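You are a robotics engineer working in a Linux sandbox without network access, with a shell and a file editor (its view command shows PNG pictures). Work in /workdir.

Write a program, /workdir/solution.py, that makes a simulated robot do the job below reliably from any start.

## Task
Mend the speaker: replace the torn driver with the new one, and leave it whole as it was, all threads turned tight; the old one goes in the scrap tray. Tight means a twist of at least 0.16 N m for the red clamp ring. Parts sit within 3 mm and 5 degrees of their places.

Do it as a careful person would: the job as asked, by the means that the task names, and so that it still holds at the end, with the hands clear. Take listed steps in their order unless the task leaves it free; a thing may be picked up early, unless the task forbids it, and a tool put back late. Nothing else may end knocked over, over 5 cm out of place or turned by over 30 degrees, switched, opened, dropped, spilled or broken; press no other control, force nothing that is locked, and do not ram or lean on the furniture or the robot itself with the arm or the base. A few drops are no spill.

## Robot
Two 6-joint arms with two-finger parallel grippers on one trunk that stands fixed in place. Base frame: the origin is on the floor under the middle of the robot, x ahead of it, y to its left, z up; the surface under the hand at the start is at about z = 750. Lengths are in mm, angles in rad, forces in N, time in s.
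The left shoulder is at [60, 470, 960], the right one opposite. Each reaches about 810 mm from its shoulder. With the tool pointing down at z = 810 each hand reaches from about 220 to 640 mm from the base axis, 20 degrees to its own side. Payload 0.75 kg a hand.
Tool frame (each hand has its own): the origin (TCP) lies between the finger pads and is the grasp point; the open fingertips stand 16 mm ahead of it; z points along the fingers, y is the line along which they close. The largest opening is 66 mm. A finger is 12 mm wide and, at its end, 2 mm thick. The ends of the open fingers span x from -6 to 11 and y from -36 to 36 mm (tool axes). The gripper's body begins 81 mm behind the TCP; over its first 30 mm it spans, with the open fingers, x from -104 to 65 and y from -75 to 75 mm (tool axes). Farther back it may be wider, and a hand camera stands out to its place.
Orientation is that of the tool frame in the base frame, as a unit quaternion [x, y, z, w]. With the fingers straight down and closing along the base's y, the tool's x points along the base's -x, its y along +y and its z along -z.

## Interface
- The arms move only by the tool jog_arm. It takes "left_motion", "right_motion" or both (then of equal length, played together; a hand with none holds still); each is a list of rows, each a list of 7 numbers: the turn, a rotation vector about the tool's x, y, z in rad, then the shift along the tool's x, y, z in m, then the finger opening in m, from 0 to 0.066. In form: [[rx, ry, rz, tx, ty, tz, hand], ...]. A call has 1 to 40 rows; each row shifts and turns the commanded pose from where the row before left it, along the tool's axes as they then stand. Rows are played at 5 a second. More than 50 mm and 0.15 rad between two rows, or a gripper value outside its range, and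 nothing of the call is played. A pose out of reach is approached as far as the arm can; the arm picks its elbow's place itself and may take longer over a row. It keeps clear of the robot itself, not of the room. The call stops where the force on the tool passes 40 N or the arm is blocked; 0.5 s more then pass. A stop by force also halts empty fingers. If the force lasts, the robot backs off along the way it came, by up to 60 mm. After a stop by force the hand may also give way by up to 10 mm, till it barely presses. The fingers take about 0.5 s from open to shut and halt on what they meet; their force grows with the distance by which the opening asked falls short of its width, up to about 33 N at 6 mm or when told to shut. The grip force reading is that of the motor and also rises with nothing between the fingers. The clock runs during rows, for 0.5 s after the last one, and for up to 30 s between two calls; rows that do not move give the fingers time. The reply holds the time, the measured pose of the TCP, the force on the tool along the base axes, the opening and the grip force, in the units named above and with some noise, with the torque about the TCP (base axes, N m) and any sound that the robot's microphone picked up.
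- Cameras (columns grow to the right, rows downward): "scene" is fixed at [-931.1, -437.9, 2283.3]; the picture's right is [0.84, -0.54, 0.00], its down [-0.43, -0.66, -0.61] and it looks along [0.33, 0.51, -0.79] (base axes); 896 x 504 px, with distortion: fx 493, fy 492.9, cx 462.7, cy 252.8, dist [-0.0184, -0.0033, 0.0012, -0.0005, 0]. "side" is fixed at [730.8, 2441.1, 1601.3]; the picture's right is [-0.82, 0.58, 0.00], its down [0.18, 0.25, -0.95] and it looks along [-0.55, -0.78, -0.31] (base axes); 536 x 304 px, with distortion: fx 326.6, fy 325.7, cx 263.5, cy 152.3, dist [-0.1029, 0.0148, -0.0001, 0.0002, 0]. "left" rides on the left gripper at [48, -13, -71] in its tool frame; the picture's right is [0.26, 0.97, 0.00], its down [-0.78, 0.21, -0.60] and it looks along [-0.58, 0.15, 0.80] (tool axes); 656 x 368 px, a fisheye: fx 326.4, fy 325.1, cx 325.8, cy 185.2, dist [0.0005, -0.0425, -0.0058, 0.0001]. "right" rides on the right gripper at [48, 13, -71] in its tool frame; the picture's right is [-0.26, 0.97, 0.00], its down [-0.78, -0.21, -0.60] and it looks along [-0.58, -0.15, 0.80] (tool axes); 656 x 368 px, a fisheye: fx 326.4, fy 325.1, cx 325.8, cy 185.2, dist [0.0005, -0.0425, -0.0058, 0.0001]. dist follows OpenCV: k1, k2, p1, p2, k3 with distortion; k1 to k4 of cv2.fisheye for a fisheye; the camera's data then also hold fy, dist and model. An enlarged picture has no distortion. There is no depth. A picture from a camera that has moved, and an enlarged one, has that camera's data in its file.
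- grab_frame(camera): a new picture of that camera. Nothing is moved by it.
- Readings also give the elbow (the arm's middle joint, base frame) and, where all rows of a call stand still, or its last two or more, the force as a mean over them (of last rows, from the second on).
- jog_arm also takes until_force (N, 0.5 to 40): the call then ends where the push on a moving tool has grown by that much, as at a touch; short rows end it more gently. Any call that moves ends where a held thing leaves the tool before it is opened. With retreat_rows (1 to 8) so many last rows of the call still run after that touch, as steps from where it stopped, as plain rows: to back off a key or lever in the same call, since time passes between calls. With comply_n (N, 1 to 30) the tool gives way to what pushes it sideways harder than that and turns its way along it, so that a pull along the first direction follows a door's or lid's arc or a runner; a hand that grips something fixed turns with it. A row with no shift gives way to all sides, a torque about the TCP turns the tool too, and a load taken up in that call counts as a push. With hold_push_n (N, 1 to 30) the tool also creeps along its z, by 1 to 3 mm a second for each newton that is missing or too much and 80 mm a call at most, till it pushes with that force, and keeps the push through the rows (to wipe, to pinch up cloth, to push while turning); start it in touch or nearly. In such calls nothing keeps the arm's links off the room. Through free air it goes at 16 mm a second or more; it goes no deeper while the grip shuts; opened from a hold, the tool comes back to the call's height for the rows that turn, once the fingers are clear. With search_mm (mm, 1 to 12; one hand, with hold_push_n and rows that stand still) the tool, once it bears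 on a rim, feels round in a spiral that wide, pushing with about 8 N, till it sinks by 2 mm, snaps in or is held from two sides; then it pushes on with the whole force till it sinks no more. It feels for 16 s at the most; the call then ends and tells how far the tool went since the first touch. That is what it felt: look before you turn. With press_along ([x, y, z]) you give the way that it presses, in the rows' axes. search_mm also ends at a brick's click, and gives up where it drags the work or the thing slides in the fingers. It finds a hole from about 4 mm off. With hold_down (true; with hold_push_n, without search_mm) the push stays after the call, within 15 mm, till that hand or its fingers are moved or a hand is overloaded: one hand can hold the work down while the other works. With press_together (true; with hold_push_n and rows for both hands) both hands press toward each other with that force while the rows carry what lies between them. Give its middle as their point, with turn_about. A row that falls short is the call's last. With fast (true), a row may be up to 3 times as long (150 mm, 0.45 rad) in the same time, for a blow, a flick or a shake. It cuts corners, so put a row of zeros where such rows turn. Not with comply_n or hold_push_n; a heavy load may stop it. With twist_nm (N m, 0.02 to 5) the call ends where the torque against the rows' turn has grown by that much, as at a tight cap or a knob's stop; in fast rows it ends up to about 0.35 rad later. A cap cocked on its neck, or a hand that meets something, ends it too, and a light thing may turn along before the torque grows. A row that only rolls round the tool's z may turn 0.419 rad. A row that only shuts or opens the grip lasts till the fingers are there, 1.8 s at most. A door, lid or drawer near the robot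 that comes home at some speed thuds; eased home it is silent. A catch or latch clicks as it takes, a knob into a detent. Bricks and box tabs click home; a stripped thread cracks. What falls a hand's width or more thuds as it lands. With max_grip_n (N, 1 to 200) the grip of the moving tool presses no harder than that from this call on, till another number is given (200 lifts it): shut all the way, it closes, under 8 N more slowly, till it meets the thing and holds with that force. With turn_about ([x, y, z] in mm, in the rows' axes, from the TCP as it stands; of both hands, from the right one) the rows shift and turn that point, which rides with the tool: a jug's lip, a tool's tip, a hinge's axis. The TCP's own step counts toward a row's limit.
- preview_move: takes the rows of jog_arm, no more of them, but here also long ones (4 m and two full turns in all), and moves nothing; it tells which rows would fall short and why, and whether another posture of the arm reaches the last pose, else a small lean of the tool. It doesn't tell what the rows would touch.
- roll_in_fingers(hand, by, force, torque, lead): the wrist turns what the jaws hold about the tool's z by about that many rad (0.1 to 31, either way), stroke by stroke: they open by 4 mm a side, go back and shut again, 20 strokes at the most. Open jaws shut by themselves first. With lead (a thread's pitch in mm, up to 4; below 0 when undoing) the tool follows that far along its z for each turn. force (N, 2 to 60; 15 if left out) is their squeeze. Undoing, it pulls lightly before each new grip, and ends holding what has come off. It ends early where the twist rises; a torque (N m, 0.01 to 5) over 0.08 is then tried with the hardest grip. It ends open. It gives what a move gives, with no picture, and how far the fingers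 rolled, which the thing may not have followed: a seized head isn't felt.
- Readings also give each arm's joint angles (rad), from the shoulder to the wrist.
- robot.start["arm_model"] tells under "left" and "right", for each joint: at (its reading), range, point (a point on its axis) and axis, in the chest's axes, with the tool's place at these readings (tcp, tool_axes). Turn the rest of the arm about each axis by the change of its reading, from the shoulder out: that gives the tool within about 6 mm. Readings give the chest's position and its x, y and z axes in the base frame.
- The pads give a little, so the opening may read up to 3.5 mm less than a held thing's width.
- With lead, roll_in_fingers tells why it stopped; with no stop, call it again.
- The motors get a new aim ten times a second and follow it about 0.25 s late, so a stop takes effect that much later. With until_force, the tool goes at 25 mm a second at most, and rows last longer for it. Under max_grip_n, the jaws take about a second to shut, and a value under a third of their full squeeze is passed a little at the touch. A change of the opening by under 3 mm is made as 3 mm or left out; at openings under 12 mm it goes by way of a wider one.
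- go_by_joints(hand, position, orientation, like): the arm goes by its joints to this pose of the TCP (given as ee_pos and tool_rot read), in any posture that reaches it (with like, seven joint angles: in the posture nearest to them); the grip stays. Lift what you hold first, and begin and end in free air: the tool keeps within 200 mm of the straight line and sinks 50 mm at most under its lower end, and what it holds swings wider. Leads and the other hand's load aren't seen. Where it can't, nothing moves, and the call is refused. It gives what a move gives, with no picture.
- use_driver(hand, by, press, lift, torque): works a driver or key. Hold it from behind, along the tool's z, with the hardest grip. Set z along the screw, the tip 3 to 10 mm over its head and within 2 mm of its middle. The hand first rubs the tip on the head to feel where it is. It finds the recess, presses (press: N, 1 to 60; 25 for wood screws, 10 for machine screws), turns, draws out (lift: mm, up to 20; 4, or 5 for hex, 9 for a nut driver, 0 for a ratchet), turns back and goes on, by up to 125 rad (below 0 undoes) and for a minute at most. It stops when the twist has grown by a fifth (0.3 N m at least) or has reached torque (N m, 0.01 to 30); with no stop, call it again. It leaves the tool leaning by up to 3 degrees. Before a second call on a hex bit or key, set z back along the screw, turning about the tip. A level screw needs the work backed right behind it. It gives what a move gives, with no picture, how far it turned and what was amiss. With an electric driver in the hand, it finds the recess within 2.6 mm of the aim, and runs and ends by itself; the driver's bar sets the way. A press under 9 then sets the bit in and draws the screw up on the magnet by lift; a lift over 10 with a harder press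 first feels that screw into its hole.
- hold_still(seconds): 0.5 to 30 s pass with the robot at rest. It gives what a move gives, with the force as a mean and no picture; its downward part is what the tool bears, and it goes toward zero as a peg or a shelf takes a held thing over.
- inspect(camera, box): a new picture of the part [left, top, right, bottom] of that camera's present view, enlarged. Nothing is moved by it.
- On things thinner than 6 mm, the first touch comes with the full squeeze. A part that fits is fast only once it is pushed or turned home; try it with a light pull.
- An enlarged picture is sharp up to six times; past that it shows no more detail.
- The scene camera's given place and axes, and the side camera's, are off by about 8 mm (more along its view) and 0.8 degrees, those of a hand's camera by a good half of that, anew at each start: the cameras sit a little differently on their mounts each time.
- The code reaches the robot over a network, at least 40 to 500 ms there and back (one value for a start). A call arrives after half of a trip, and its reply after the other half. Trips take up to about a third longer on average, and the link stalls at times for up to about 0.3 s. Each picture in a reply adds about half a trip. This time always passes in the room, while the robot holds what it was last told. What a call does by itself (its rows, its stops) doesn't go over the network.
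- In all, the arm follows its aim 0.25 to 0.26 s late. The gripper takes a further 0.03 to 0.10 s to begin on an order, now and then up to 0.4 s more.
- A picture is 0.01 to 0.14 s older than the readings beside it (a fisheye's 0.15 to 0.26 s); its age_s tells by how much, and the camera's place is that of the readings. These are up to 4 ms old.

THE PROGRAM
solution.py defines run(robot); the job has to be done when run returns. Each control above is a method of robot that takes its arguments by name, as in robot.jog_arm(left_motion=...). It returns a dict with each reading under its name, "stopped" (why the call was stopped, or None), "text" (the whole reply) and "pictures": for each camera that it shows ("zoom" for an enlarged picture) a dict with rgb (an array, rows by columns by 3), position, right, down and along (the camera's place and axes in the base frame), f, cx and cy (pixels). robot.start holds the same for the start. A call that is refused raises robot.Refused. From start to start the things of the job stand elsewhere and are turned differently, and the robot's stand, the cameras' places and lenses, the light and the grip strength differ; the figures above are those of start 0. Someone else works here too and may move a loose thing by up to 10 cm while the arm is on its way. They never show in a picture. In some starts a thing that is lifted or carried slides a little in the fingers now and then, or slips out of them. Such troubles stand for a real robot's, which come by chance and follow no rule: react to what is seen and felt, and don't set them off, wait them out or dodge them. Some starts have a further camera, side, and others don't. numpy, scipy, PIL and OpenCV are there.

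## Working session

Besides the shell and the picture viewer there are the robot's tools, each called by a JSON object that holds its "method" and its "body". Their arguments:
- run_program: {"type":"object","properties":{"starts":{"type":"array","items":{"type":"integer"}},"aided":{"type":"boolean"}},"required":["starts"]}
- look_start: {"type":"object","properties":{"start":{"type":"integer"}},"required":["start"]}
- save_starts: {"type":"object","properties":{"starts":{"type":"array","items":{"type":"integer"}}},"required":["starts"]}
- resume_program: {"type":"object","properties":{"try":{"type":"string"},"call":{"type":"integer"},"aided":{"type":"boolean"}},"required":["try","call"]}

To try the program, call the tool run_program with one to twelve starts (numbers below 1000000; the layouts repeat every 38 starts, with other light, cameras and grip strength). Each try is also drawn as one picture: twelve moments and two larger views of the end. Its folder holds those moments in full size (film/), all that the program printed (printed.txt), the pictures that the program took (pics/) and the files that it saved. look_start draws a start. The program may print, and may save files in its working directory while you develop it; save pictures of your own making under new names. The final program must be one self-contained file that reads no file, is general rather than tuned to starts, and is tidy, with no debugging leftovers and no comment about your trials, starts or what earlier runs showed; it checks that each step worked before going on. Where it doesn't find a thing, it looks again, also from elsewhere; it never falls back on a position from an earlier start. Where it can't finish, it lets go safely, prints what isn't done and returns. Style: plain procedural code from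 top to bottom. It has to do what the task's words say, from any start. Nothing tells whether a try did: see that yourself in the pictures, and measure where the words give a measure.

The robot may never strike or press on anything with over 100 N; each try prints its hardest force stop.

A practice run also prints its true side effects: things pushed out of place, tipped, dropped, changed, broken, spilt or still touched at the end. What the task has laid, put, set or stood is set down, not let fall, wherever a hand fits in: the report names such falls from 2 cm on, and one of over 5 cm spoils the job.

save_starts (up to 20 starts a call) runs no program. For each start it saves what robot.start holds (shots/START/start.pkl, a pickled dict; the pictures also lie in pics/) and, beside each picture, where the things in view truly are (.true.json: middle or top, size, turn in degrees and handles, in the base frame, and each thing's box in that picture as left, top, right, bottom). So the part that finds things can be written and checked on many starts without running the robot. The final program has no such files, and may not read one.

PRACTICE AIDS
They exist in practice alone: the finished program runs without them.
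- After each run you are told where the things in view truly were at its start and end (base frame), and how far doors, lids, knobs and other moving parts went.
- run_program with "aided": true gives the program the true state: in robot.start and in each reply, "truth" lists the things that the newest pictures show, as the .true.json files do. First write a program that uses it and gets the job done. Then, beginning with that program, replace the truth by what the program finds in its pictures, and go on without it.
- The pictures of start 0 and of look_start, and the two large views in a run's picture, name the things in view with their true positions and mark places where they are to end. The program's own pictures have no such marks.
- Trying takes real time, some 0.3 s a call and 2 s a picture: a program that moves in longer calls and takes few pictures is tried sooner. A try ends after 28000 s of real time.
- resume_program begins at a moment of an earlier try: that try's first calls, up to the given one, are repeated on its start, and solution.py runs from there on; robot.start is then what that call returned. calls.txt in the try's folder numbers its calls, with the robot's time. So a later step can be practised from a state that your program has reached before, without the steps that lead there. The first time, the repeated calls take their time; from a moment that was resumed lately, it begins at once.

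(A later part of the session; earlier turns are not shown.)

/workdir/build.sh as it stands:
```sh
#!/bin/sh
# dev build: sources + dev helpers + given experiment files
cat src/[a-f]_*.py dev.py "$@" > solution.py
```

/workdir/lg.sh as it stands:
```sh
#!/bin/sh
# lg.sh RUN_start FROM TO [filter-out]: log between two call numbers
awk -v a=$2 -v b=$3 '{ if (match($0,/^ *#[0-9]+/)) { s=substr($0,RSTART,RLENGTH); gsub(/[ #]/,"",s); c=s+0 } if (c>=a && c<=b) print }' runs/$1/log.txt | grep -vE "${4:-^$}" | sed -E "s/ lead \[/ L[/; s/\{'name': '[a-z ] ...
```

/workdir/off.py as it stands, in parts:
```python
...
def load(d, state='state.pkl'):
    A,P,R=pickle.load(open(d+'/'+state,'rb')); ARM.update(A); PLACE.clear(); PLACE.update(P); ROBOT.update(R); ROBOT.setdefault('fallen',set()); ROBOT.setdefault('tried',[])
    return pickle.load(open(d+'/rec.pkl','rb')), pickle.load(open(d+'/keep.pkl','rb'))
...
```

{"method": "run_program", "body": {"starts": [113,114,115,116,117,118,119,120,121,122,123,124]}}

```text
start 113: the program ran to its end; ended at 849 s after 408 calls; force stops 0; side effects: none; picture: runs/050_start113/film.png
truly, at the start (base frame, mm): black speaker housing middle [449.0, 26.0, 777.0], turned -96.0 degrees; new driver middle [476.0, 163.0, 769.0], turned -149.0 degrees; grey speaker grille middle [449.0, 26.0, 800.0], turned -96.0 degrees; scrap top [404.0, -218.0, 761.0], turned -92.0 degrees; scrap tray middle [404.0, -218.0, 768.0], turned -92.0 degrees; teal kit board middle [440.0, -9.0, 758.0], turned -92.0 degrees; leaflet middle [733.0, -18.0, 883.0], turned -91.0 degrees
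truly, at the end (base frame, mm): black speaker housing middle [453.0, 25.0, 777.0], turned -97.0 degrees; grey speaker grille middle [453.0, 25.0, 800.0], turned -97.0 degrees; torn driver middle [408.0, -217.0, 773.0], turned -58.0 degrees; scrap top [404.0, -218.0, 761.0], turned -92.0 degrees; scrap tray middle [404.0, -218.0, 768.0], turned -92.0 degrees; teal kit board middle [440.0, -9.0, 758.0], turned -92.0 degrees; yellow cloth middle [704.0, 422.0, 772.0], its own corners [[594.0, 391.0, 751.0], [717.0, 386.0, 751.0], [748.0, 503.0, 751.0], [675.0, 368.0, 772.0]], 18% lying open
The speaker is mended.

start 114: the program ran to its end; ended at 831 s after 438 calls; force stops 0; side effects: none; picture: runs/050_start114/film.png
truly, at the start (base frame, mm): black speaker housing middle [356.0, 71.0, 777.0], turned -88.0 degrees; new driver middle [371.0, -64.0, 769.0], turned -63.0 degrees; grey speaker grille middle [356.0, 71.0, 800.0], turned -88.0 degrees; scrap top [418.0, -215.0, 761.0], turned -90.0 degrees; scrap tray middle [418.0, -215.0, 768.0], turned -90.0 degrees; teal kit board middle [448.0, -5.0, 758.0], turned -90.0 degrees; leaflet middle [738.0, -5.0, 883.0], turned -90.0 degrees
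truly, at the end (base frame, mm): black speaker housing middle [352.0, 66.0, 777.0], turned -89.0 degrees; grey speaker grille middle [352.0, 66.0, 800.0], turned -88.0 degrees; torn driver middle [419.0, -215.0, 773.0], turned -77.0 degrees; scrap top [418.0, -215.0, 761.0], turned -90.0 degrees; scrap tray middle [418.0, -215.0, 768.0], turned -90.0 degrees; teal kit board middle [448.0, -5.0, 758.0], turned -90.0 degrees; yellow cloth middle [704.0, 422.0, 772.0], its own corners [[594.0, 391.0, 751.0], [717.0, 386.0, 751.0], [748.0, 503.0, 751.0], [675.0, 368.0, 772.0]], 18% lying open
truly, parts that move: spares box lid flap turns from 90 (shut) to 0 (open) degrees: 0 at the start, 0 to 0 on the way, 0 at the end; spares box lid turns from 90 (shut) to 0 (open) degrees: -0 at the start, -0 to -0 on the way, -0 at the end; spares box right lid wing turns from 90 (shut) to 0 (open) degrees: 0 at the start, 0 to 0 on the way, 0 at the end
Once more: the grille does not go in
The speaker is mended.

start 115: the program ran to its end; ended at 830 s after 420 calls; force stops 0; side effects: none; picture: runs/050_start115/film.png
truly, at the start (base frame, mm): black speaker housing middle [426.0, -55.0, 777.0], turned -96.0 degrees; new driver middle [351.0, 126.0, 769.0], turned -129.0 degrees; grey speaker grille middle [426.0, -55.0, 800.0], turned -96.0 degrees; scrap top [406.0, -209.0, 761.0], turned -91.0 degrees; scrap tray middle [406.0, -209.0, 768.0], turned -91.0 degrees; teal kit board middle [441.0, 0.0, 758.0], turned -91.0 degrees; leaflet middle [729.0, -23.0, 883.0], turned -92.0 degrees
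truly, at the end (base frame, mm): black speaker housing middle [425.0, -57.0, 777.0], turned -96.0 degrees; grey speaker grille middle [425.0, -57.0, 800.0], turned -96.0 degrees; torn driver middle [408.0, -208.0, 773.0], turned -106.0 degrees; scrap top [407.0, -209.0, 761.0], turned -91.0 degrees; scrap tray middle [407.0, -209.0, 768.0], turned -91.0 degrees; teal kit board middle [441.0, 0.0, 758.0], turned -91.0 degrees; yellow cloth middle [704.0, 422.0, 772.0], its own corners [[594.0, 391.0, 751.0], [718.0, 385.0, 751.0], [748.0, 502.0, 751.0], [675.0, 368.0, 772.0]], 18% lying open
The speaker is mended.

start 116: the program ran to its end; ended at 977 s after 466 calls; force stops 0; side effects: none; picture: runs/050_start116/film.png
truly, at the start (base frame, mm): black speaker housing middle [510.0, 167.0, 777.0], turned -112.0 degrees; new driver middle [377.0, 69.0, 769.0], turned -83.0 degrees; grey speaker grille middle [510.0, 167.0, 800.0], turned -112.0 degrees; scrap top [419.0, -207.0, 761.0], turned -88.0 degrees; teal kit board middle [443.0, 4.0, 758.0], turned -88.0 degrees; yellow cloth middle [704.0, 422.0, 772.0], its own corners [[594.0, 391.0, 751.0], [718.0, 385.0, 751.0], [748.0, 502.0, 751.0], [675.0, 368.0, 772.0]], 18% lying open; scrap tray middle [419.0, -207.0, 768.0], turned -88.0 degrees
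truly, at the end (base frame, mm): black speaker housing middle [511.0, 167.0, 777.0], turned -112.0 degrees; grey speaker grille middle [511.0, 167.0, 800.0], turned -112.0 degrees; torn driver middle [421.0, -205.0, 773.0], turned -105.0 degrees; scrap top [419.0, -206.0, 761.0], turned -88.0 degrees; scrap tray middle [419.0, -206.0, 768.0], turned -88.0 degrees; teal kit board middle [443.0, 4.0, 758.0], turned -88.0 degrees; yellow cloth middle [704.0, 422.0, 772.0], its own corners [[594.0, 391.0, 751.0], [718.0, 385.0, 751.0], [748.0, 502.0, 751.0], [675.0, 368.0, 772.0]], 18% lying open
Once more: the new driver slipped out of the fingers
Once more: the ring is not where it was
Once more: the ring has moved
The speaker is mended.

start 117: the program ran to its end; ended at 900 s after 450 calls; force stops 0; side effects: none; picture: runs/050_start117/film.png
truly, at the start (base frame, mm): black speaker housing middle [444.0, 24.0, 777.0], turned -120.0 degrees; new driver middle [394.0, 208.0, 769.0], turned -117.0 degrees; grey speaker grille middle [444.0, 24.0, 800.0], turned -120.0 degrees; scrap top [402.0, -221.0, 761.0], turned -90.0 degrees; teal kit board middle [433.0, -11.0, 758.0], turned -90.0 degrees; scrap tray middle [402.0, -221.0, 768.0], turned -90.0 degrees
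truly, at the end (base frame, mm): black speaker housing middle [445.0, 23.0, 777.0], turned -121.0 degrees; grey speaker grille middle [445.0, 23.0, 800.0], turned -121.0 degrees; torn driver middle [403.0, -221.0, 773.0], turned -128.0 degrees; scrap top [403.0, -221.0, 761.0], turned -90.0 degrees; scrap tray middle [403.0, -221.0, 768.0], turned -90.0 degrees; teal kit board middle [434.0, -11.0, 758.0], turned -90.0 degrees; yellow cloth middle [704.0, 422.0, 772.0], its own corners [[594.0, 391.0, 751.0], [717.0, 386.0, 751.0], [748.0, 503.0, 751.0], [675.0, 368.0, 772.0]], 18% lying open
Once more: the grip has loosened the grille
The speaker is mended.

start 118: the program ran to its end; ended at 719 s after 381 calls; force stops 0; side effects: none; picture: runs/050_start118/film.png
truly, at the start (base frame, mm): black speaker housing middle [360.0, -32.0, 777.0], turned -134.0 degrees; new driver middle [318.0, 93.0, 769.0], turned -72.0 degrees; grey speaker grille middle [360.0, -32.0, 800.0], turned -134.0 degrees; scrap top [408.0, -219.0, 761.0], turned -90.0 degrees; scrap tray middle [408.0, -219.0, 768.0], turned -90.0 degrees; teal kit board middle [438.0, -9.0, 758.0], turned -90.0 degrees
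truly, at the end (base frame, mm): black speaker housing middle [360.0, -31.0, 777.0], turned -134.0 degrees; grey speaker grille middle [360.0, -31.0, 800.0], turned -134.0 degrees; torn driver middle [410.0, -218.0, 773.0], turned -110.0 degrees; scrap top [408.0, -219.0, 761.0], turned -90.0 degrees; scrap tray middle [408.0, -219.0, 768.0], turned -90.0 degrees; teal kit board middle [438.0, -9.0, 758.0], turned -90.0 degrees; yellow cloth middle [704.0, 422.0, 772.0], its own corners [[594.0, 391.0, 751.0], [718.0, 385.0, 751.0], [748.0, 502.0, 751.0], [675.0, 368.0, 772.0]], 18% lying open
The speaker is mended.

start 119: the program ran to its end; ended at 1001 s after 495 calls; force stops 0; side effects: none; picture: runs/050_start119/film.png
truly, at the start (base frame, mm): black speaker housing middle [437.0, -46.0, 777.0], turned -64.0 degrees; new driver middle [472.0, 161.0, 769.0], turned 66.0 degrees; grey speaker grille middle [437.0, -46.0, 800.0], turned -64.0 degrees; scrap top [468.0, -265.0, 761.0], turned -90.0 degrees; teal kit board middle [498.0, -55.0, 758.0], turned -90.0 degrees; scrap tray middle [468.0, -265.0, 768.0], turned -90.0 degrees
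truly, at the end (base frame, mm): black speaker housing middle [422.0, -99.0, 777.0], turned -73.0 degrees; new driver middle [417.0, -78.0, 794.0], turned 35.0 degrees; red clamp ring middle [416.0, -78.0, 799.0], turned -139.0 degrees; grey speaker grille middle [519.0, -30.0, 770.0], turned -70.0 degrees; torn driver middle [470.0, -264.0, 773.0], turned -88.0 degrees; scrap top [468.0, -265.0, 761.0], turned -90.0 degrees; scrap tray middle [468.0, -265.0, 768.0], turned -90.0 degrees; teal kit board middle [498.0, -55.0, 758.0], turned -90.0 degrees
truly, parts that move: spares box lid flap turns from 90 (shut) to 0 (open) degrees: 0 at the start, 0 to 0 on the way, 0 at the end; spares box lid turns from 90 (shut) to 0 (open) degrees: -0 at the start, -0 to -0 on the way, -0 at the end; spares box left lid wing turns from 90 (shut) to 0 (open) degrees: 0 at the start, 0 to 0 on the way, 0 at the end; spares box right lid wing turns from 90 (shut) to 0 (open) degrees: 0 at the start, 0 to 0 on the way, 0 at the end; spares box back wall turns from 90 (shut) to 0 (open) degrees: -0 at the start, -0 to -0 on the way, -0 at the end; spares box left back ear turns from 90 (shut) to 0 (open) degrees: 0 at the start, 0 to 0 on the way, 0 at the end
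Once more: no hand can bring the grille to its place
Once more: no hand can bring the grille to its place
Once more: no hand can bring the grille to its place
Once more: no hand can bring the grille to its place
Once more: no hand can bring the grille to its place
Once more: no hand can bring the grille to its place
Once more: no hand can bring the grille to its place
Once more: no hand can bring the grille to its place
Once more: no hand can bring the grille to its place
Once more: no hand can bring the grille to its place
Stopped: ten attempts have failed. Not done: press the grille on, put the speaker back, clear the hands.

start 120: the program ran to its end; ended at 1011 s after 508 calls; force stops 0; side effects: none; picture: runs/050_start120/film.png
truly, at the start (base frame, mm): black speaker housing middle [407.0, -76.0, 777.0], turned -43.0 degrees; new driver middle [361.0, 41.0, 769.0], turned 99.0 degrees; grey speaker grille middle [407.0, -76.0, 800.0], turned -43.0 degrees; scrap top [418.0, -315.0, 761.0], turned -90.0 degrees; scrap tray middle [418.0, -315.0, 768.0], turned -90.0 degrees; teal kit board middle [448.0, -105.0, 758.0], turned -90.0 degrees; leaflet middle [730.0, -97.0, 883.0], turned -87.0 degrees
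truly, at the end (base frame, mm): black speaker housing middle [407.0, -76.0, 777.0], turned -44.0 degrees; red clamp ring middle [391.0, -61.0, 800.0], turned -76.0 degrees; grey speaker grille middle [407.0, -76.0, 800.0], turned -43.0 degrees; torn driver middle [419.0, -315.0, 773.0], turned -69.0 degrees; scrap top [418.0, -315.0, 761.0], turned -90.0 degrees; scrap tray middle [418.0, -315.0, 768.0], turned -90.0 degrees; teal kit board middle [448.0, -105.0, 758.0], turned -90.0 degrees; yellow cloth middle [704.0, 322.0, 772.0], its own corners [[594.0, 291.0, 751.0], [718.0, 285.0, 751.0], [748.0, 402.0, 751.0], [675.0, 268.0, 772.0]], 18% lying open
Once more: the grille does not snap on
Once more: the grille has moved
The speaker is mended.

start 121: the program ran to its end; ended at 883 s after 444 calls; force stops 0; side effects: none; picture: runs/050_start121/film.png
truly, at the start (base frame, mm): black speaker housing middle [403.0, -94.0, 777.0], turned -144.0 degrees; new driver middle [320.0, 116.0, 769.0], turned -33.0 degrees; grey speaker grille middle [403.0, -94.0, 800.0], turned -144.0 degrees; scrap top [412.0, -223.0, 761.0], turned -89.0 degrees; teal kit board middle [440.0, -13.0, 758.0], turned -89.0 degrees; scrap tray middle [412.0, -223.0, 768.0], turned -89.0 degrees; leaflet middle [726.0, -6.0, 883.0], turned -90.0 degrees
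truly, at the end (base frame, mm): black speaker housing middle [403.0, -94.0, 777.0], turned -145.0 degrees; new driver middle [421.0, -81.0, 794.0], turned -102.0 degrees; red clamp ring middle [421.0, -81.0, 800.0], turned -154.0 degrees; grey speaker grille middle [403.0, -94.0, 800.0], turned -145.0 degrees; torn driver middle [412.0, -222.0, 773.0], turned -105.0 degrees; scrap top [412.0, -223.0, 761.0], turned -89.0 degrees; scrap tray middle [412.0, -223.0, 768.0], turned -89.0 degrees; teal kit board middle [440.0, -13.0, 758.0], turned -89.0 degrees; yellow cloth middle [704.0, 422.0, 772.0], its own corners [[594.0, 391.0, 751.0], [718.0, 385.0, 751.0], [748.0, 502.0, 751.0], [675.0, 368.0, 772.0]], 18% lying open
Once more: the grip has loosened the grille
The speaker is mended.

start 122: the program ran to its end; ended at 810 s after 421 calls; force stops 0; side effects: none; picture: runs/050_start122/film.png
truly, at the start (base frame, mm): black speaker housing middle [450.0, -74.0, 777.0], turned -118.0 degrees; new driver middle [352.0, 62.0, 769.0], turned 94.0 degrees; grey speaker grille middle [450.0, -74.0, 800.0], turned -118.0 degrees; scrap top [418.0, -215.0, 761.0], turned -90.0 degrees; scrap tray middle [418.0, -215.0, 768.0], turned -90.0 degrees; teal kit board middle [448.0, -5.0, 758.0], turned -90.0 degrees; leaflet middle [738.0, -5.0, 883.0], turned -90.0 degrees
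truly, at the end (base frame, mm): black speaker housing middle [448.0, -74.0, 777.0], turned -119.0 degrees; new driver middle [459.0, -54.0, 794.0], turned 56.0 degrees; red clamp ring middle [459.0, -55.0, 800.0], turned -97.0 degrees; grey speaker grille middle [448.0, -74.0, 800.0], turned -119.0 degrees; torn driver middle [420.0, -214.0, 773.0], turned -110.0 degrees; scrap top [419.0, -215.0, 761.0], turned -90.0 degrees; scrap tray middle [419.0, -215.0, 768.0], turned -90.0 degrees; teal kit board middle [448.0, -5.0, 758.0], turned -90.0 degrees; yellow cloth middle [704.0, 422.0, 772.0], its own corners [[594.0, 391.0, 751.0], [717.0, 386.0, 751.0], [748.0, 503.0, 751.0], [675.0, 368.0, 772.0]], 18% lying open
The speaker is mended.

start 123: the program ran to its end; ended at 462 s after 199 calls; force stops 17, the hardest at 50 N; side effects: sp grille is still touched; picture: runs/050_start123/film.png
truly, at the start (base frame, mm): black speaker housing middle [512.0, 148.0, 777.0], turned -114.0 degrees; new driver middle [337.0, 94.0, 769.0], turned -32.0 degrees; grey speaker grille middle [512.0, 148.0, 800.0], turned -114.0 degrees; scrap top [418.0, -215.0, 761.0], turned -90.0 degrees; scrap tray middle [418.0, -215.0, 768.0], turned -90.0 degrees; teal kit board middle [448.0, -5.0, 758.0], turned -90.0 degrees; leaflet middle [737.0, -18.0, 883.0], turned -93.0 degrees
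truly, at the end (base frame, mm): black speaker housing middle [348.0, 205.0, 777.0], turned -96.0 degrees; new driver middle [337.0, 94.0, 769.0], turned -32.0 degrees; grey speaker grille middle [348.0, 205.0, 800.0], turned -97.0 degrees; scrap top [418.0, -215.0, 761.0], turned -90.0 degrees; teal kit board middle [448.0, -5.0, 758.0], turned -90.0 degrees; scrap tray middle [418.0, -215.0, 768.0], turned -90.0 degrees; yellow cloth middle [704.0, 422.0, 772.0], its own corners [[594.0, 391.0, 751.0], [718.0, 385.0, 751.0], [748.0, 502.0, 751.0], [675.0, 368.0, 772.0]], 18% lying open; coils carton middle [608.0, 434.0, 556.0], turned -91.0 degrees; leaflet middle [737.0, -18.0, 883.0], turned -93.0 degrees
Once more: the left hand ran into something
Once more: something lies where the speaker was to stand
Once more: something lies where the speaker was to stand
Once more: the speaker has moved
Once more: the left hand ran into something
Once more: the left hand ran into something
Once more: the left hand ran into something
Once more: the left hand ran into something
Once more: the left hand ran into something
Once more: the left hand ran into something
Stopped: ten attempts have failed. Not done: take the grille off, take the clamp ring off, put the torn driver in the scrap tray, put the new driver in, screw the clamp ring tight, press the grille on, put the speaker back, clear the hands.
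Once more: the left hand ran into something
Once more: the left hand ran into something
Once more: the left hand ran into something
Once more: the left hand ran into something
Once more: the left hand ran into something
Once more: the left hand ran into something
Once more: the left hand ran into something
Once more: the left hand ran into something
Once more: the left hand ran into something
Once more: the left hand ran into something
The hands are not clear: ten attempts have failed.

start 124: the program ran to its end; ended at 1165 s after 585 calls; force stops 0; side effects: none; picture: runs/050_start124/film.png
truly, at the start (base frame, mm): black speaker housing middle [458.0, -81.0, 777.0], turned -83.0 degrees; new driver middle [358.0, 187.0, 769.0], turned -90.0 degrees; grey speaker grille middle [458.0, -81.0, 800.0], turned -83.0 degrees; scrap top [408.0, -217.0, 761.0], turned -91.0 degrees; scrap tray middle [408.0, -217.0, 768.0], turned -91.0 degrees; teal kit board middle [440.0, -8.0, 758.0], turned -91.0 degrees; leaflet middle [729.0, -10.0, 883.0], turned -87.0 degrees
truly, at the end (base frame, mm): black speaker housing middle [459.0, -78.0, 777.0], turned -84.0 degrees; new driver middle [457.0, -55.0, 794.0], turned -125.0 degrees; red clamp ring middle [457.0, -56.0, 800.0], turned -97.0 degrees; grey speaker grille middle [459.0, -78.0, 800.0], turned -84.0 degrees; torn driver middle [409.0, -216.0, 773.0], turned -90.0 degrees; scrap top [408.0, -217.0, 761.0], turned -91.0 degrees; scrap tray middle [408.0, -217.0, 768.0], turned -91.0 degrees; teal kit board middle [440.0, -8.0, 758.0], turned -91.0 degrees; yellow cloth middle [704.0, 422.0, 772.0], its own corners [[594.0, 391.0, 751.0], [718.0, 385.0, 751.0], [748.0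, 502.0, 751.0], [675.0, 368.0, 772.0]], 18% lying open
truly, parts that move: spares box lid flap turns from 90 (shut) to 0 (open) degrees: 0 at the start, 0 to 0 on the way, 0 at the end; spares box lid turns from 90 (shut) to 0 (open) degrees: -0 at the start, -0 to -0 on the way, -0 at the end
Once more: something lies where the grille was to stand
Once more: something lies where the grille was to stand
Once more: the housing has moved
Once more: the ring slipped out of the fingers
Once more: the ring slipped out of the fingers
Once more: no hand can bring the grille to its place
Once more: no hand can bring the grille to its place
Once more: no hand can bring the grille to its place
The speaker is mended.
```

View /workdir/runs/050_start123/film.png

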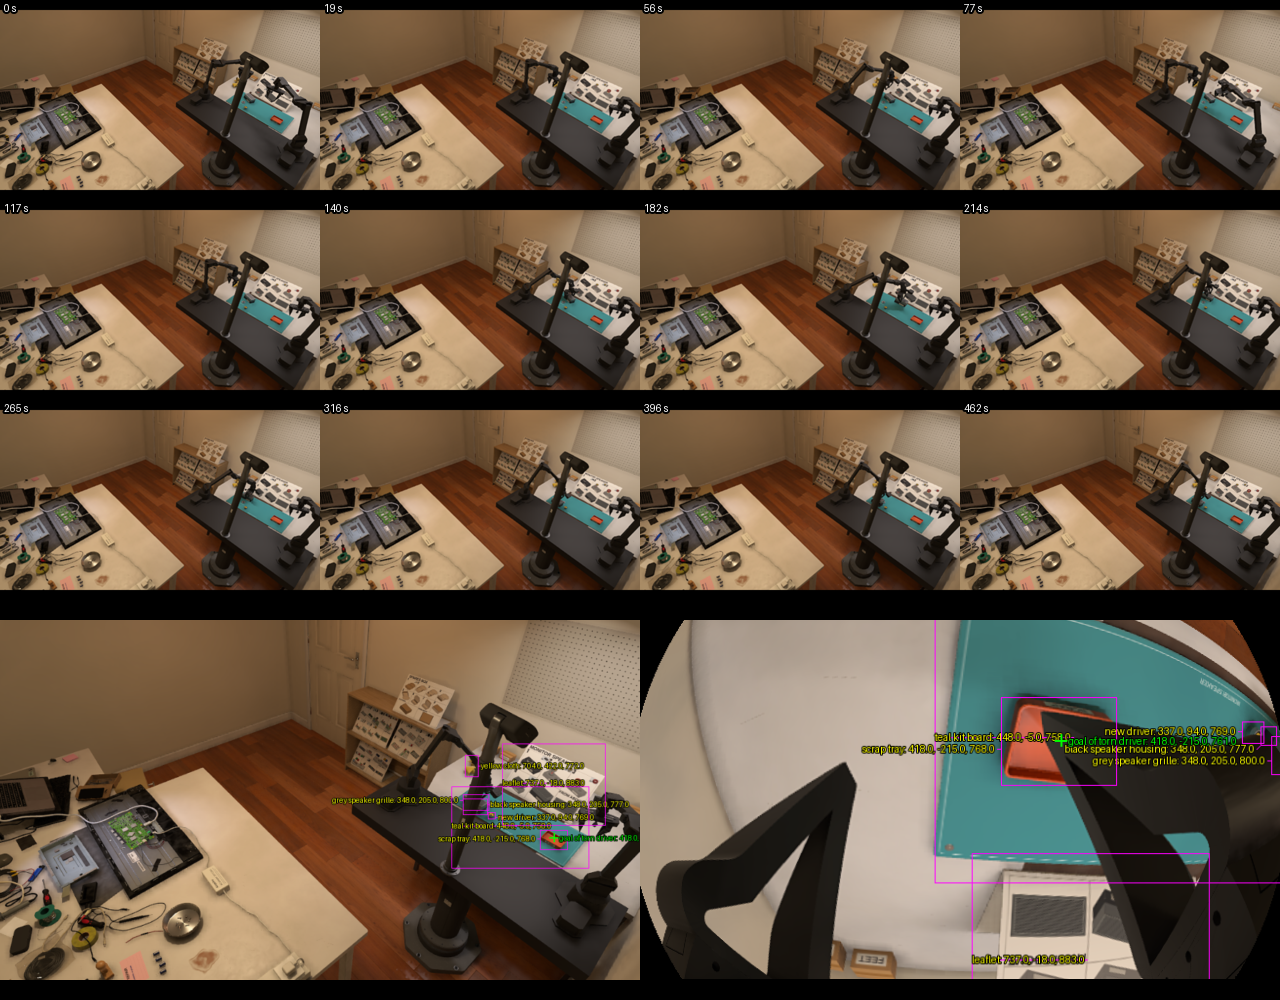

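```bash
cd /workdir && ls runs/050_start123 runs/050_start123/pics | head -30; sed -n 38,75p runs/050_start123/calls.txt | cut -c1-220; head -c 600 rc.py; cat runs/050_start123/pics/$(ls runs/050_start123/pics | grep json | sed -n 20p) | head -c 900
```

```text
runs/050_start123:
calls.txt
film
film.png
pics
printed.txt
solution.py

runs/050_start123/pics:
000_left.json
000_left.png
000_right.json
000_right.png
000_scene.json
000_scene.png
000_side.json
000_side.png
006_left.json
006_left.png
009_left.json
009_left.png
011_left.json
011_left.png
015_right.json
015_right.png
018_right.json
018_right.png
020_right.json
020_right.png
024_left.json
38 93.1 s grab_frame
39 96.1 s jog_arm
40 96.3 s grab_frame
41 117.4 s jog_arm
42 123.8 s jog_arm
43 124.0 s grab_frame
44 126.3 s jog_arm
45 127.6 s jog_arm
46 127.8 s grab_frame
47 129.5 s jog_arm
48 132.9 s jog_arm
49 134.2 s jog_arm
50 135.6 s jog_arm
51 137.1 s jog_arm
52 138.6 s jog_arm
53 140.2 s jog_arm
54 141.7 s jog_arm
55 142.8 s jog_arm
56 143.0 s grab_frame
57 147.0 s jog_arm
58 153.6 s jog_arm
59 153.8 s grab_frame
60 156.9 s jog_arm
61 160.1 s jog_arm
62 160.3 s grab_frame
63 164.6 s jog_arm
64 166.3 s jog_arm
65 166.5 s grab_frame
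66 169.7 s jog_arm
67 173.1 s jog_arm
68 173.3 s grab_frame
69 178.3 s jog_arm
70 182.4 s jog_arm
71 182.6 s grab_frame
72 187.5 s jog_arm
73 192.0 s jog_arm
74 192.2 s grab_frame
75 196.9 s jog_arm
import pickle,sys
R=pickle.load(open('runs/%s/rec.pkl'%sys.argv[1],'rb'))
a,b=int(sys.argv[2]),int(sys.argv[3])
for r in R:
    if a<=r['call']<=b:
        print(r['call'],r['n'],'t',r['time'],'L',r['left_ee_pos'],r['left_force'],r['left_finger_gap'],r['left_elbow'],'R',r['right_ee_pos'],r['right_force'],r['right_finger_gap'],r['right_elbow'])
{"position": [349.0, 1.6, 951.7], "right": [-0.5485, 0.8231, 0.1474], "down": [0.449, 0.1413, 0.8823], "along": [0.7053, 0.5501, -0.4472], "f": 326.4, "cx": 325.8, "cy": 185.2, "fy": 325.1, "dist": [0.0005, -0.0425, -0.0058, 0.0001], "model": "fisheye", "age_s": 0.211}
```

```bash
cd /workdir && cat > mp.py <<'EOF'
import sys,glob,cv2,json,numpy as np,os
run,a,b=sys.argv[1],int(sys.argv[2]),int(sys.argv[3]); cols=int(sys.argv[4]) if len(sys.argv)>4 else 3; sc=float(sys.argv[5]) if len(sys.argv)>5 else 0.6
ims=[]
for f in sorted(glob.glob('runs/%s/pics/*.png'%run)):
    n=int(os.path.basename(f)[:3])
    if a<=n<=b and ('left' in f or 'right' in f):
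        im=cv2.resize(cv2.imread(f),None,fx=sc,fy=sc,interpolation=cv2.INTER_AREA); j=json.load(open(f[:-4]+'.json'))
        cv2.putText(im,'%s %s'%(os.path.basename(f)[:5],np.round(j['position']).astype(int)),(3,14),0,0.45,(0,255,255),1); ims.append(im)
while len(ims)%cols: ims.append(0*ims[0])
cv2.imwrite('/tmp/m.png',np.vstack([np.hstack(ims[i:i+cols]) for i in range(0,len(ims),cols)]))
EOF
python mp.py 050_start123 43 130 4 0.5; ls runs/050_start123/pics | grep png | tr '\n' ' '
```

```text
000_left.png 000_right.png 000_scene.png 000_side.png 006_left.png 009_left.png 011_left.png 015_right.png 018_right.png 020_right.png 024_left.png 027_left.png 030_left.png 032_left.png 035_left.png 040_right.png 042_right.png 045_right.png 047_right.png 050_right.png 052_right.png 057_left.png 060_left.png 072_left.png 076_left.png 079_left.png 083_left.png 086_left.png 091_left.png 094_left.png 099_left.png 110_left.png 118_left.png 121_left.png 132_left.png 136_left.png 139_left.png 142_left.png 145_left.png 148_left.png 150_left.png 153_left.png 157_left.png 160_left.png 163_left.png 167_left.png 170_left.png 173_left.png 177_left.png 180_left.png 183_left.png 186_left.png 190_left.png 193_left.png 196_left.png 199_left.png 203_left.png 206_left.png 209_left.png 213_left.png 216_left.png 219_left.png 222_left.png 226_left.png 229_left.png 232_left.png 
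```

View /tmp/m.png

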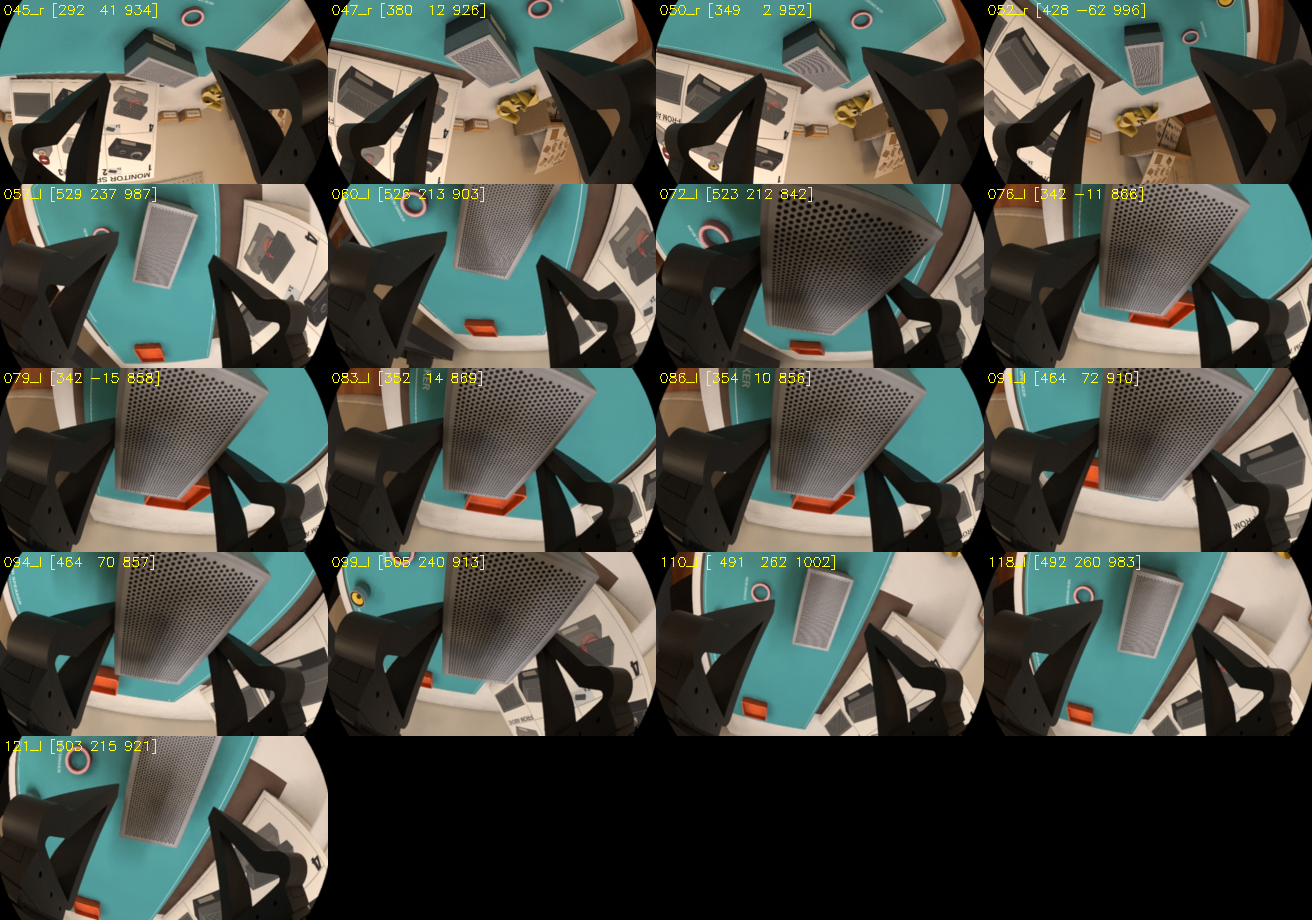

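```bash
cd /workdir && ./build.sh y2.py
```

```text
(no output)
```

{"method": "run_program", "body": {"starts": [114,119,120,123,124], "aided": true}}

```text
start 114: the program ran to its end; ended at 756 s after 396 calls; force stops 0; side effects: none; picture: runs/051_start114/film.png
truly, at the start (base frame, mm): black speaker housing middle [356.0, 71.0, 777.0], turned -88.0 degrees; new driver middle [371.0, -64.0, 769.0], turned -63.0 degrees; grey speaker grille middle [356.0, 71.0, 800.0], turned -88.0 degrees; scrap top [418.0, -215.0, 761.0], turned -90.0 degrees; scrap tray middle [418.0, -215.0, 768.0], turned -90.0 degrees; teal kit board middle [448.0, -5.0, 758.0], turned -90.0 degrees; leaflet middle [738.0, -5.0, 883.0], turned -90.0 degrees
truly, at the end (base frame, mm): black speaker housing middle [336.0, 78.0, 777.0], turned -92.0 degrees; grey speaker grille middle [336.0, 78.0, 800.0], turned -92.0 degrees; torn driver middle [420.0, -213.0, 773.0], turned -100.0 degrees; scrap top [418.0, -215.0, 761.0], turned -90.0 degrees; scrap tray middle [418.0, -215.0, 768.0], turned -90.0 degrees; teal kit board middle [448.0, -5.0, 758.0], turned -90.0 degrees; yellow cloth middle [704.0, 422.0, 772.0], its own corners [[594.0, 391.0, 751.0], [717.0, 386.0, 751.0], [748.0, 503.0, 751.0], [675.0, 368.0, 772.0]], 18% lying open
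truly, parts that move: spares box lid flap turns from 90 (shut) to 0 (open) degrees: 0 at the start, 0 to 0 on the way, 0 at the end; spares box lid turns from 90 (shut) to 0 (open) degrees: -0 at the start, -0 to -0 on the way, -0 at the end; spares box right lid wing turns from 90 (shut) to 0 (open) degrees: 0 at the start, 0 to 0 on the way, 0 at the end
#129 Once more: the ring slipped out of the fingers
#193 Once more: the new driver is not where it was
#200 Once more: the new driver has moved
#237 Once more: the housing is not where it was
#396 The speaker is mended.

start 119: the program ran to its end; ended at 842 s after 425 calls; force stops 0; side effects: none; picture: runs/051_start119/film.png
truly, at the start (base frame, mm): black speaker housing middle [437.0, -46.0, 777.0], turned -64.0 degrees; new driver middle [472.0, 161.0, 769.0], turned 66.0 degrees; grey speaker grille middle [437.0, -46.0, 800.0], turned -64.0 degrees; scrap top [468.0, -265.0, 761.0], turned -90.0 degrees; teal kit board middle [498.0, -55.0, 758.0], turned -90.0 degrees; scrap tray middle [468.0, -265.0, 768.0], turned -90.0 degrees
truly, at the end (base frame, mm): black speaker housing middle [436.0, -46.0, 777.0], turned -64.0 degrees; new driver middle [426.0, -26.0, 794.0], turned 46.0 degrees; red clamp ring middle [427.0, -26.0, 800.0], turned -42.0 degrees; grey speaker grille middle [436.0, -46.0, 800.0], turned -64.0 degrees; torn driver middle [469.0, -265.0, 773.0], turned -90.0 degrees; scrap top [468.0, -265.0, 761.0], turned -90.0 degrees; scrap tray middle [468.0, -265.0, 768.0], turned -90.0 degrees; teal kit board middle [498.0, -55.0, 758.0], turned -90.0 degrees
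truly, parts that move: spares box lid flap turns from 90 (shut) to 0 (open) degrees: 0 at the start, 0 to 0 on the way, 0 at the end; spares box lid turns from 90 (shut) to 0 (open) degrees: -0 at the start, -0 to -0 on the way, -0 at the end; spares box left lid wing turns from 90 (shut) to 0 (open) degrees: 0 at the start, 0 to 0 on the way, 0 at the end; spares box right lid wing turns from 90 (shut) to 0 (open) degrees: 0 at the start, 0 to 0 on the way, 0 at the end; spares box back wall turns from 90 (shut) to 0 (open) degrees: -0 at the start, -0 to -0 on the way, -0 at the end; spares box left back ear turns from 90 (shut) to 0 (open) degrees: 0 at the start, 0 to 0 on the way, 0 at the end
#425 The speaker is mended.

start 120: the program ran to its end; ended at 861 s after 438 calls; force stops 0; side effects: none; picture: runs/051_start120/film.png
truly, at the start (base frame, mm): black speaker housing middle [407.0, -76.0, 777.0], turned -43.0 degrees; new driver middle [361.0, 41.0, 769.0], turned 99.0 degrees; grey speaker grille middle [407.0, -76.0, 800.0], turned -43.0 degrees; scrap top [418.0, -315.0, 761.0], turned -90.0 degrees; scrap tray middle [418.0, -315.0, 768.0], turned -90.0 degrees; teal kit board middle [448.0, -105.0, 758.0], turned -90.0 degrees; leaflet middle [730.0, -97.0, 883.0], turned -87.0 degrees
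truly, at the end (base frame, mm): black speaker housing middle [406.0, -77.0, 777.0], turned -43.0 degrees; red clamp ring middle [390.0, -61.0, 800.0], turned -22.0 degrees; grey speaker grille middle [406.0, -77.0, 800.0], turned -43.0 degrees; torn driver middle [419.0, -314.0, 773.0], turned -66.0 degrees; scrap top [418.0, -315.0, 761.0], turned -90.0 degrees; scrap tray middle [418.0, -315.0, 768.0], turned -90.0 degrees; teal kit board middle [448.0, -105.0, 758.0], turned -90.0 degrees; yellow cloth middle [704.0, 322.0, 772.0], its own corners [[594.0, 291.0, 751.0], [718.0, 285.0, 751.0], [748.0, 402.0, 751.0], [675.0, 268.0, 772.0]], 18% lying open
#438 The speaker is mended.

start 123: the program ran to its end; ended at 988 s after 407 calls; force stops 0; side effects: none; picture: runs/051_start123/film.png
truly, at the start (base frame, mm): black speaker housing middle [512.0, 148.0, 777.0], turned -114.0 degrees; new driver middle [337.0, 94.0, 769.0], turned -32.0 degrees; grey speaker grille middle [512.0, 148.0, 800.0], turned -114.0 degrees; scrap top [418.0, -215.0, 761.0], turned -90.0 degrees; scrap tray middle [418.0, -215.0, 768.0], turned -90.0 degrees; teal kit board middle [448.0, -5.0, 758.0], turned -90.0 degrees; leaflet middle [737.0, -18.0, 883.0], turned -93.0 degrees
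truly, at the end (base frame, mm): black speaker housing middle [338.0, 190.0, 777.0], turned -96.0 degrees; new driver middle [337.0, 94.0, 769.0], turned -32.0 degrees; red clamp ring middle [431.0, 247.0, 766.0], turned -90.0 degrees; grey speaker grille middle [516.0, 198.0, 770.0], turned -88.0 degrees; torn driver middle [355.0, -14.0, 769.0], turned -105.0 degrees; scrap top [418.0, -215.0, 761.0], turned -90.0 degrees; scrap tray middle [418.0, -215.0, 768.0], turned -90.0 degrees; teal kit board middle [448.0, -5.0, 758.0], turned -90.0 degrees; yellow cloth middle [704.0, 422.0, 772.0], its own corners [[594.0, 391.0, 751.0], [718.0, 385.0, 751.0], [748.0, 502.0, 751.0], [675.0, 368.0, 772.0]], 18% lying open
#49 Once more: the grip has loosened the grille
#68 Once more: something lies where the speaker was to stand
#74 Once more: something lies where the speaker was to stand
#257 Once more: the old driver is not where it was
#276 Once more: no hand can bring the old driver to its place
#294 Once more: no hand can bring the old driver to its place
#312 Once more: no hand can bring the old driver to its place
#327 Once more: no hand can bring the old driver to its place
#342 Once more: no hand can bring the old driver to its place
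#357 Once more: no hand can bring the old driver to its place
#372 Once more: no hand can bring the old driver to its place
#387 Once more: no hand can bring the old driver to its place
#402 Once more: no hand can bring the old driver to its place
#402 Stopped: ten attempts have failed. Not done: put the torn driver in the scrap tray, put the new driver in, screw the clamp ring tight, press the grille on, put the speaker back, clear the hands.

start 124: the program ran to its end; ended at 836 s after 419 calls; force stops 0; side effects: none; picture: runs/051_start124/film.png
truly, at the start (base frame, mm): black speaker housing middle [458.0, -81.0, 777.0], turned -83.0 degrees; new driver middle [358.0, 187.0, 769.0], turned -90.0 degrees; grey speaker grille middle [458.0, -81.0, 800.0], turned -83.0 degrees; scrap top [408.0, -217.0, 761.0], turned -91.0 degrees; scrap tray middle [408.0, -217.0, 768.0], turned -91.0 degrees; teal kit board middle [440.0, -8.0, 758.0], turned -91.0 degrees; leaflet middle [729.0, -10.0, 883.0], turned -87.0 degrees
truly, at the end (base frame, mm): black speaker housing middle [457.0, -78.0, 777.0], turned -84.0 degrees; new driver middle [455.0, -56.0, 794.0], turned -115.0 degrees; red clamp ring middle [455.0, -57.0, 799.0], turned -127.0 degrees; grey speaker grille middle [457.0, -78.0, 800.0], turned -84.0 degrees; torn driver middle [409.0, -216.0, 773.0], turned -98.0 degrees; scrap top [408.0, -217.0, 761.0], turned -91.0 degrees; scrap tray middle [408.0, -217.0, 768.0], turned -91.0 degrees; teal kit board middle [440.0, -8.0, 758.0], turned -91.0 degrees; yellow cloth middle [704.0, 422.0, 772.0], its own corners [[594.0, 391.0, 751.0], [718.0, 385.0, 751.0], [748.0, 502.0, 751.0], [675.0, 368.0, 772.0]],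 18% lying open
truly, parts that move: spares box lid flap turns from 90 (shut) to 0 (open) degrees: 0 at the start, 0 to 0 on the way, 0 at the end; spares box lid turns from 90 (shut) to 0 (open) degrees: -0 at the start, -0 to -0 on the way, -0 at the end
#48 Once more: the grip has loosened the grille
#419 The speaker is mended.
```

```bash
cd /workdir && W=200 ./lg.sh 051_start123 40 82 "detect|see |locate" | head -70
```

```text
#40 << calibrate = ({},{},{},{})
CHECKPOINT 40
#40 t93 > remove_grille
#40 t93 >> pull_grille
#40 t93 >>> work_spot speaker
#40 <<< work_spot = [358.0 -76.0 813.0 y-88]
#40 t93 >>> bring speaker [358.0 -76.0 813.0 y-88]
#40 t93 >>>> next_leg speaker [358.0 -76.0 813.0 y-88] (0.00,0.30,0.45,0.60)
#40 <<<< next_leg = ((left,(0,0.30,0),[358.0 -76.0 813.0 y-88]),True)
#40 t93 >>>> reach_for left speaker (0,0.30,0)
#40 t93 >>>>> find left speaker -1.99
#45 moved l [510.1 149.3 852.8] err [-0.42 0.62 -1.36] [ 0.02 -0.09 -0.01] L[-4 -7 3 6 -2 -4] F [5.0, -2.4, 3.6] T [0.18, 0.19, -0.08] w 66.0 0.1
#47 moved l [510.3 148. 837.6] err [-0.43 -0.34 -1.02] [ 0.08 -0.12 -0.16] L[ 0 -8 4 8 -2 -3] F [4.1, -1.3, 3.5] T [0.11, 0.2, -0.06] w 66.0 0.1
#47 settled l [510.3 148. 837.6] err [-0.43 -0.34 -1.02] [ 0.08 -0.12 -0.16] L[ 0 -8 4 8 -2 -3] F [4.1, -1.3, 3.5] T [0.11, 0.2, -0.06] w 66.0 0.1
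#48 moved l [510. 148.5 794.7] err [-0.68 0.22 0.03] [-0.13 0.09 0.13] L[-3 -5 -1 4 -1 -4] F [4.0, -2.6, 4.0] T [0.14, 0.2, -0.08] w 66.0 0.0
#48 settled l [510. 148.5 794.7] err [-0.68 0.22 0.03] [-0.13 0.09 0.13] L[-3 -5 -1 4 -1 -4] F [4.0, -2.6, 4.0] T [0.14, 0.2, -0.08] w 66.0 0.0
 #49 jog_arm None ['heard: pop']
#49 grip 0 l [510.1 148.6 794.5] L[-3 -5 -1 4 0 -4] F [10.3, -5.0, 7.0] T [0.48, 0.32, -0.12] w 59.7 33.1
PRINT Once more: the grip has loosened the grille
#49 t127 > clear_hands
 #51 jog_arm None ['heard: snap']
#51 grip 66 l [509.6 148.7 794.7] L[ -1 -21 -5 0 -3 0] F [-6.0, 2.8, 0.2] T [0.02, -0.2, 0.01] w 66.0 0.0
#52 moved l [507.7 149.5 857.5] err [-1.81 0.81 -7.45] [ 0.32 0.64 -0.24] L[ -2 -45 -20 -4 6 10] F [-2.8, 1.7, -6.5] T [-0.19, -0.19, 0.07] w 66.0 0.1
#52 t133 >> anchor left
#54 t140 > remove_grille
#54 t140 >> pull_grille
#54 t140 >>> work_spot speaker
#54 <<< work_spot = [358.0 -76.0 813.0 y-88]
#54 t140 >>> bring speaker [358.0 -76.0 813.0 y-88]
#54 t140 >>>> next_leg speaker [358.0 -76.0 813.0 y-88] (0.00,0.30,0.45,0.60)
#54 <<<< next_leg = ((left,(0,0.30,0),[358.0 -76.0 813.0 y-88]),True)
#54 t140 >>>> reach_for left speaker (0,0.30,0)
#54 t140 >>>>> find left speaker -1.99
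#58 moved l [509.3 149.5 852.5] err [-0.35 0.56 -1.49] [0.14 0.18 0.29] L[ 4 -6 0 4 -2 -8] F [3.9, -1.7, 4.3] T [0.16, 0.17, -0.1] w 66.0 0.1
#60 moved l [508.9 149.5 836.2] err [-0.62 0.62 -2.66] [ 0.26 0.16 -0.12] L[ 3 -9 0 6 -3 -4] F [5.3, -2.6, 3.1] T [0.18, 0.15, -0.05] w 66.0 0.0
#60 settled l [508.9 149.5 836.2] err [-0.62 0.62 -2.66] [ 0.26 0.16 -0.12] L[ 3 -9 0 6 -3 -4] F [5.3, -2.6, 3.1] T [0.18, 0.15, -0.05] w 66.0 0.0
#61 moved l [509.3 148.3 796.3] err [-0.18 -0.56 1.46] [-0.18 -0.09 -0.16] L[ 0 -4 -1 3 -3 -1] F [4.1, -2.3, 3.9] T [0.17, 0.2, -0.07] w 66.0 0.1
#61 settled l [509.3 148.3 796.3] err [-0.18 -0.56 1.46] [-0.18 -0.09 -0.16] L[ 0 -4 -1 3 -3 -1] F [4.1, -2.3, 3.9] T [0.17, 0.2, -0.07] w 66.0 0.1
#62 grip 0 l [509.5 148.3 796.1] L[ 0 -4 -2 3 -1 1] F [-2.9, 2.1, 4.9] T [0.14, 0.03, -0.05] w 59.7 33.0
 see_held True [ -5.87 -0.38 -17.51] tilt 0.1 [508.9 148.1 814.5 y-114] 'centre': [510.0, 149.0, 800.0], 'yaw': -114.0, 'tilt': 0, 'foot_top_z': [787.0, 813.0]}
#63 t160 >>>> set_down left [358.0 -76.0 813.0 y-88]
#63 t160 >>>>> carry left [358.0 -76.0 813.0 y-88] 0
#64 moved l [509.7 150.3 813.3] err [ 0.23 2.03 -9.22] [0.83 0.48 0.13] L[ 1 -58 -8 6 4 -3] F [5.7, -3.7, -7.9] T [-0.19, -0.18, 0.1] w 59.7 32.5
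#65 moved l [358.3 -74.1 818.5] err [-0.2 1.46 -4.03] [ 0.62 0.21 -0.12] L[ 4 -16 -11 -1 -3 3] F [-11.3, 20.7, -1.0] T [-0.24, -0.09, 0.02] w 59.4 32.6
 see_held False [ -5.87 -0.38 -17.51] tilt 0.7 [357.9 -74.7 837.0 y-88] 'centre': [360.0, -73.0, 816.0], 'yaw': -88.0, 'tilt': 3, 'foot_top_z': [799.0, 832.0]}
#67 moved l [359. -76.2 804. ] err [ 0.5 -0.63 1.45] [-0.08 0.14 0.3 ] L[ 1 -13 8 4 -13 -10] F [2.5, -6.0, 4.5] T [0.51, -0.01, 0.09] w 59.4 32.3
#68 moved l [359.2 -78.3 802.7] err [ 0.75 -2.71 15.17] [-0.65 -0.25 0.02] L[ 3 8 15 4 -28 -12] F [-5.9, 11.7, 15.6] T [0.55, 0.13, 0.05] w 59.7 31.8
PRINT Once more: something lies where the speaker was to stand
#68 t177 > clear_hands
 see_held False [ -5.87 -0.38 -17.51] tilt 0.7 [358.7 -78.5 821.2 y-88] 'centre': [361.0, -78.0, 800.0], 'yaw': -88.0, 'tilt': 0, 'foot_top_z': [787.0, 813.0]}
#69 t177 >> spot_aside left
#69 << spot_aside = [466.0 -4.0 813.0 y-88]
#69 t177 >> set_down left [466.0 -4.0 813.0 y-88] 12
#69 t177 >>> carry left [466.0 -4.0 813.0 y-88] 12
#70 moved l [358.8 -75.9 829.2] err [ -0.44 2.32 -14.33] [1.01 0.54 0.18] L[ 1 -61 -14 0 5 1] F [3.3, -6.8, -8.9] T [-0.22, -0.07, 0.03] w 59.7 32.4
#71 moved l [467.4 -2.6 833. ] err [ 0.92 0.99 -1.52] [ 0.18 0.26 -0.06] L[ 0 -20 -3 3 -8 -5] F [-17.4, 16.4, -2.1] T [-0.1, -0.26, 0.05] w 59.7 32.8
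 see_held False [ -5.87 -0.38 -17.51] tilt 0.3 [467.0 -3.1 851.5 y-88] 'centre': [469.0, -2.0, 831.0], 'yaw': -88.0, 'tilt': 1, 'foot_top_z': [816.0, 845.0]}
#73 moved l [467.6 -4.2 803.8] err [ 1.17 -0.65 1.24] [-0.03 -0.15 -0.01] L[ 3 -19 15 6 -15 -8] F [2.7, -1.3, 2.4] T [0.1, 0.08, -0.03] w 59.7 32.6
#74 moved l [468.7 -4.9 802.4] err [ 2.27 -1.37 14.91] [-0.79 -0.39 -0.11] L[ 4 4 15 0 -25 -4] F [4.6, -2.1, 18.2] T [0.51, 0.57, -0.19] w 59.7 32.2
PRINT Once more: something lies where the speaker was to stand
#74 t193 > clear_hands
 see_held True [ -4.47 -0.07 -11.18] tilt 0.3 [468.5 -5.7 814.5 y-88] 'centre': [470.0, -4.0, 800.0], 'yaw': -88.0, 'tilt': 0, 'foot_top_z': [787.0, 813.0]}
#75 t193 >> spot_aside left
#75 << spot_aside = [526.0 164.0 813.0 y-88]
#75 t193 >> set_down left [526.0 164.0 813.0 y-88] 12
#75 t193 >>> carry left [526.0 164.0 813.0 y-88] 12
#76 moved l [467.5 -2.8 832.5] err [ -1.2 2.09 -17.46] [1.21 0.97 0.04] L[ 1 -73 1 1 -7 1] F [1.1, -0.4, -8.4] T [-0.16, -0.09, 0.02] w 59.7 32.1
#77 moved l [525. 165.9 829. ] err [ -1.12 1.03 -12. ] [0.65 0.78 0.24] L[ -2 -62 11 9 -7 -13] F [16.4, -10.2, -5.7] T [0.04, 0.09, -0.05] w 59.7 32.3
 see_held True [ -4.17 0.13 -11.12] tilt 1.0 [525.2 165.2 840.8 y-88] 'centre': [526.0, 166.0, 827.0], 'yaw': -88.0, 'tilt': 1, 'foot_top_z': [812.0, 842.0]}
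#79 moved l [524.9 165.4 809.7] err [-1.13 0.81 0.56] [-0.1 -0.13 -0.32] L[ 4 -12 0 4 -5 0] F [2.6, -1.5, 1.1] T [0.07, 0.18, -0.05] w 59.7 32.1
```

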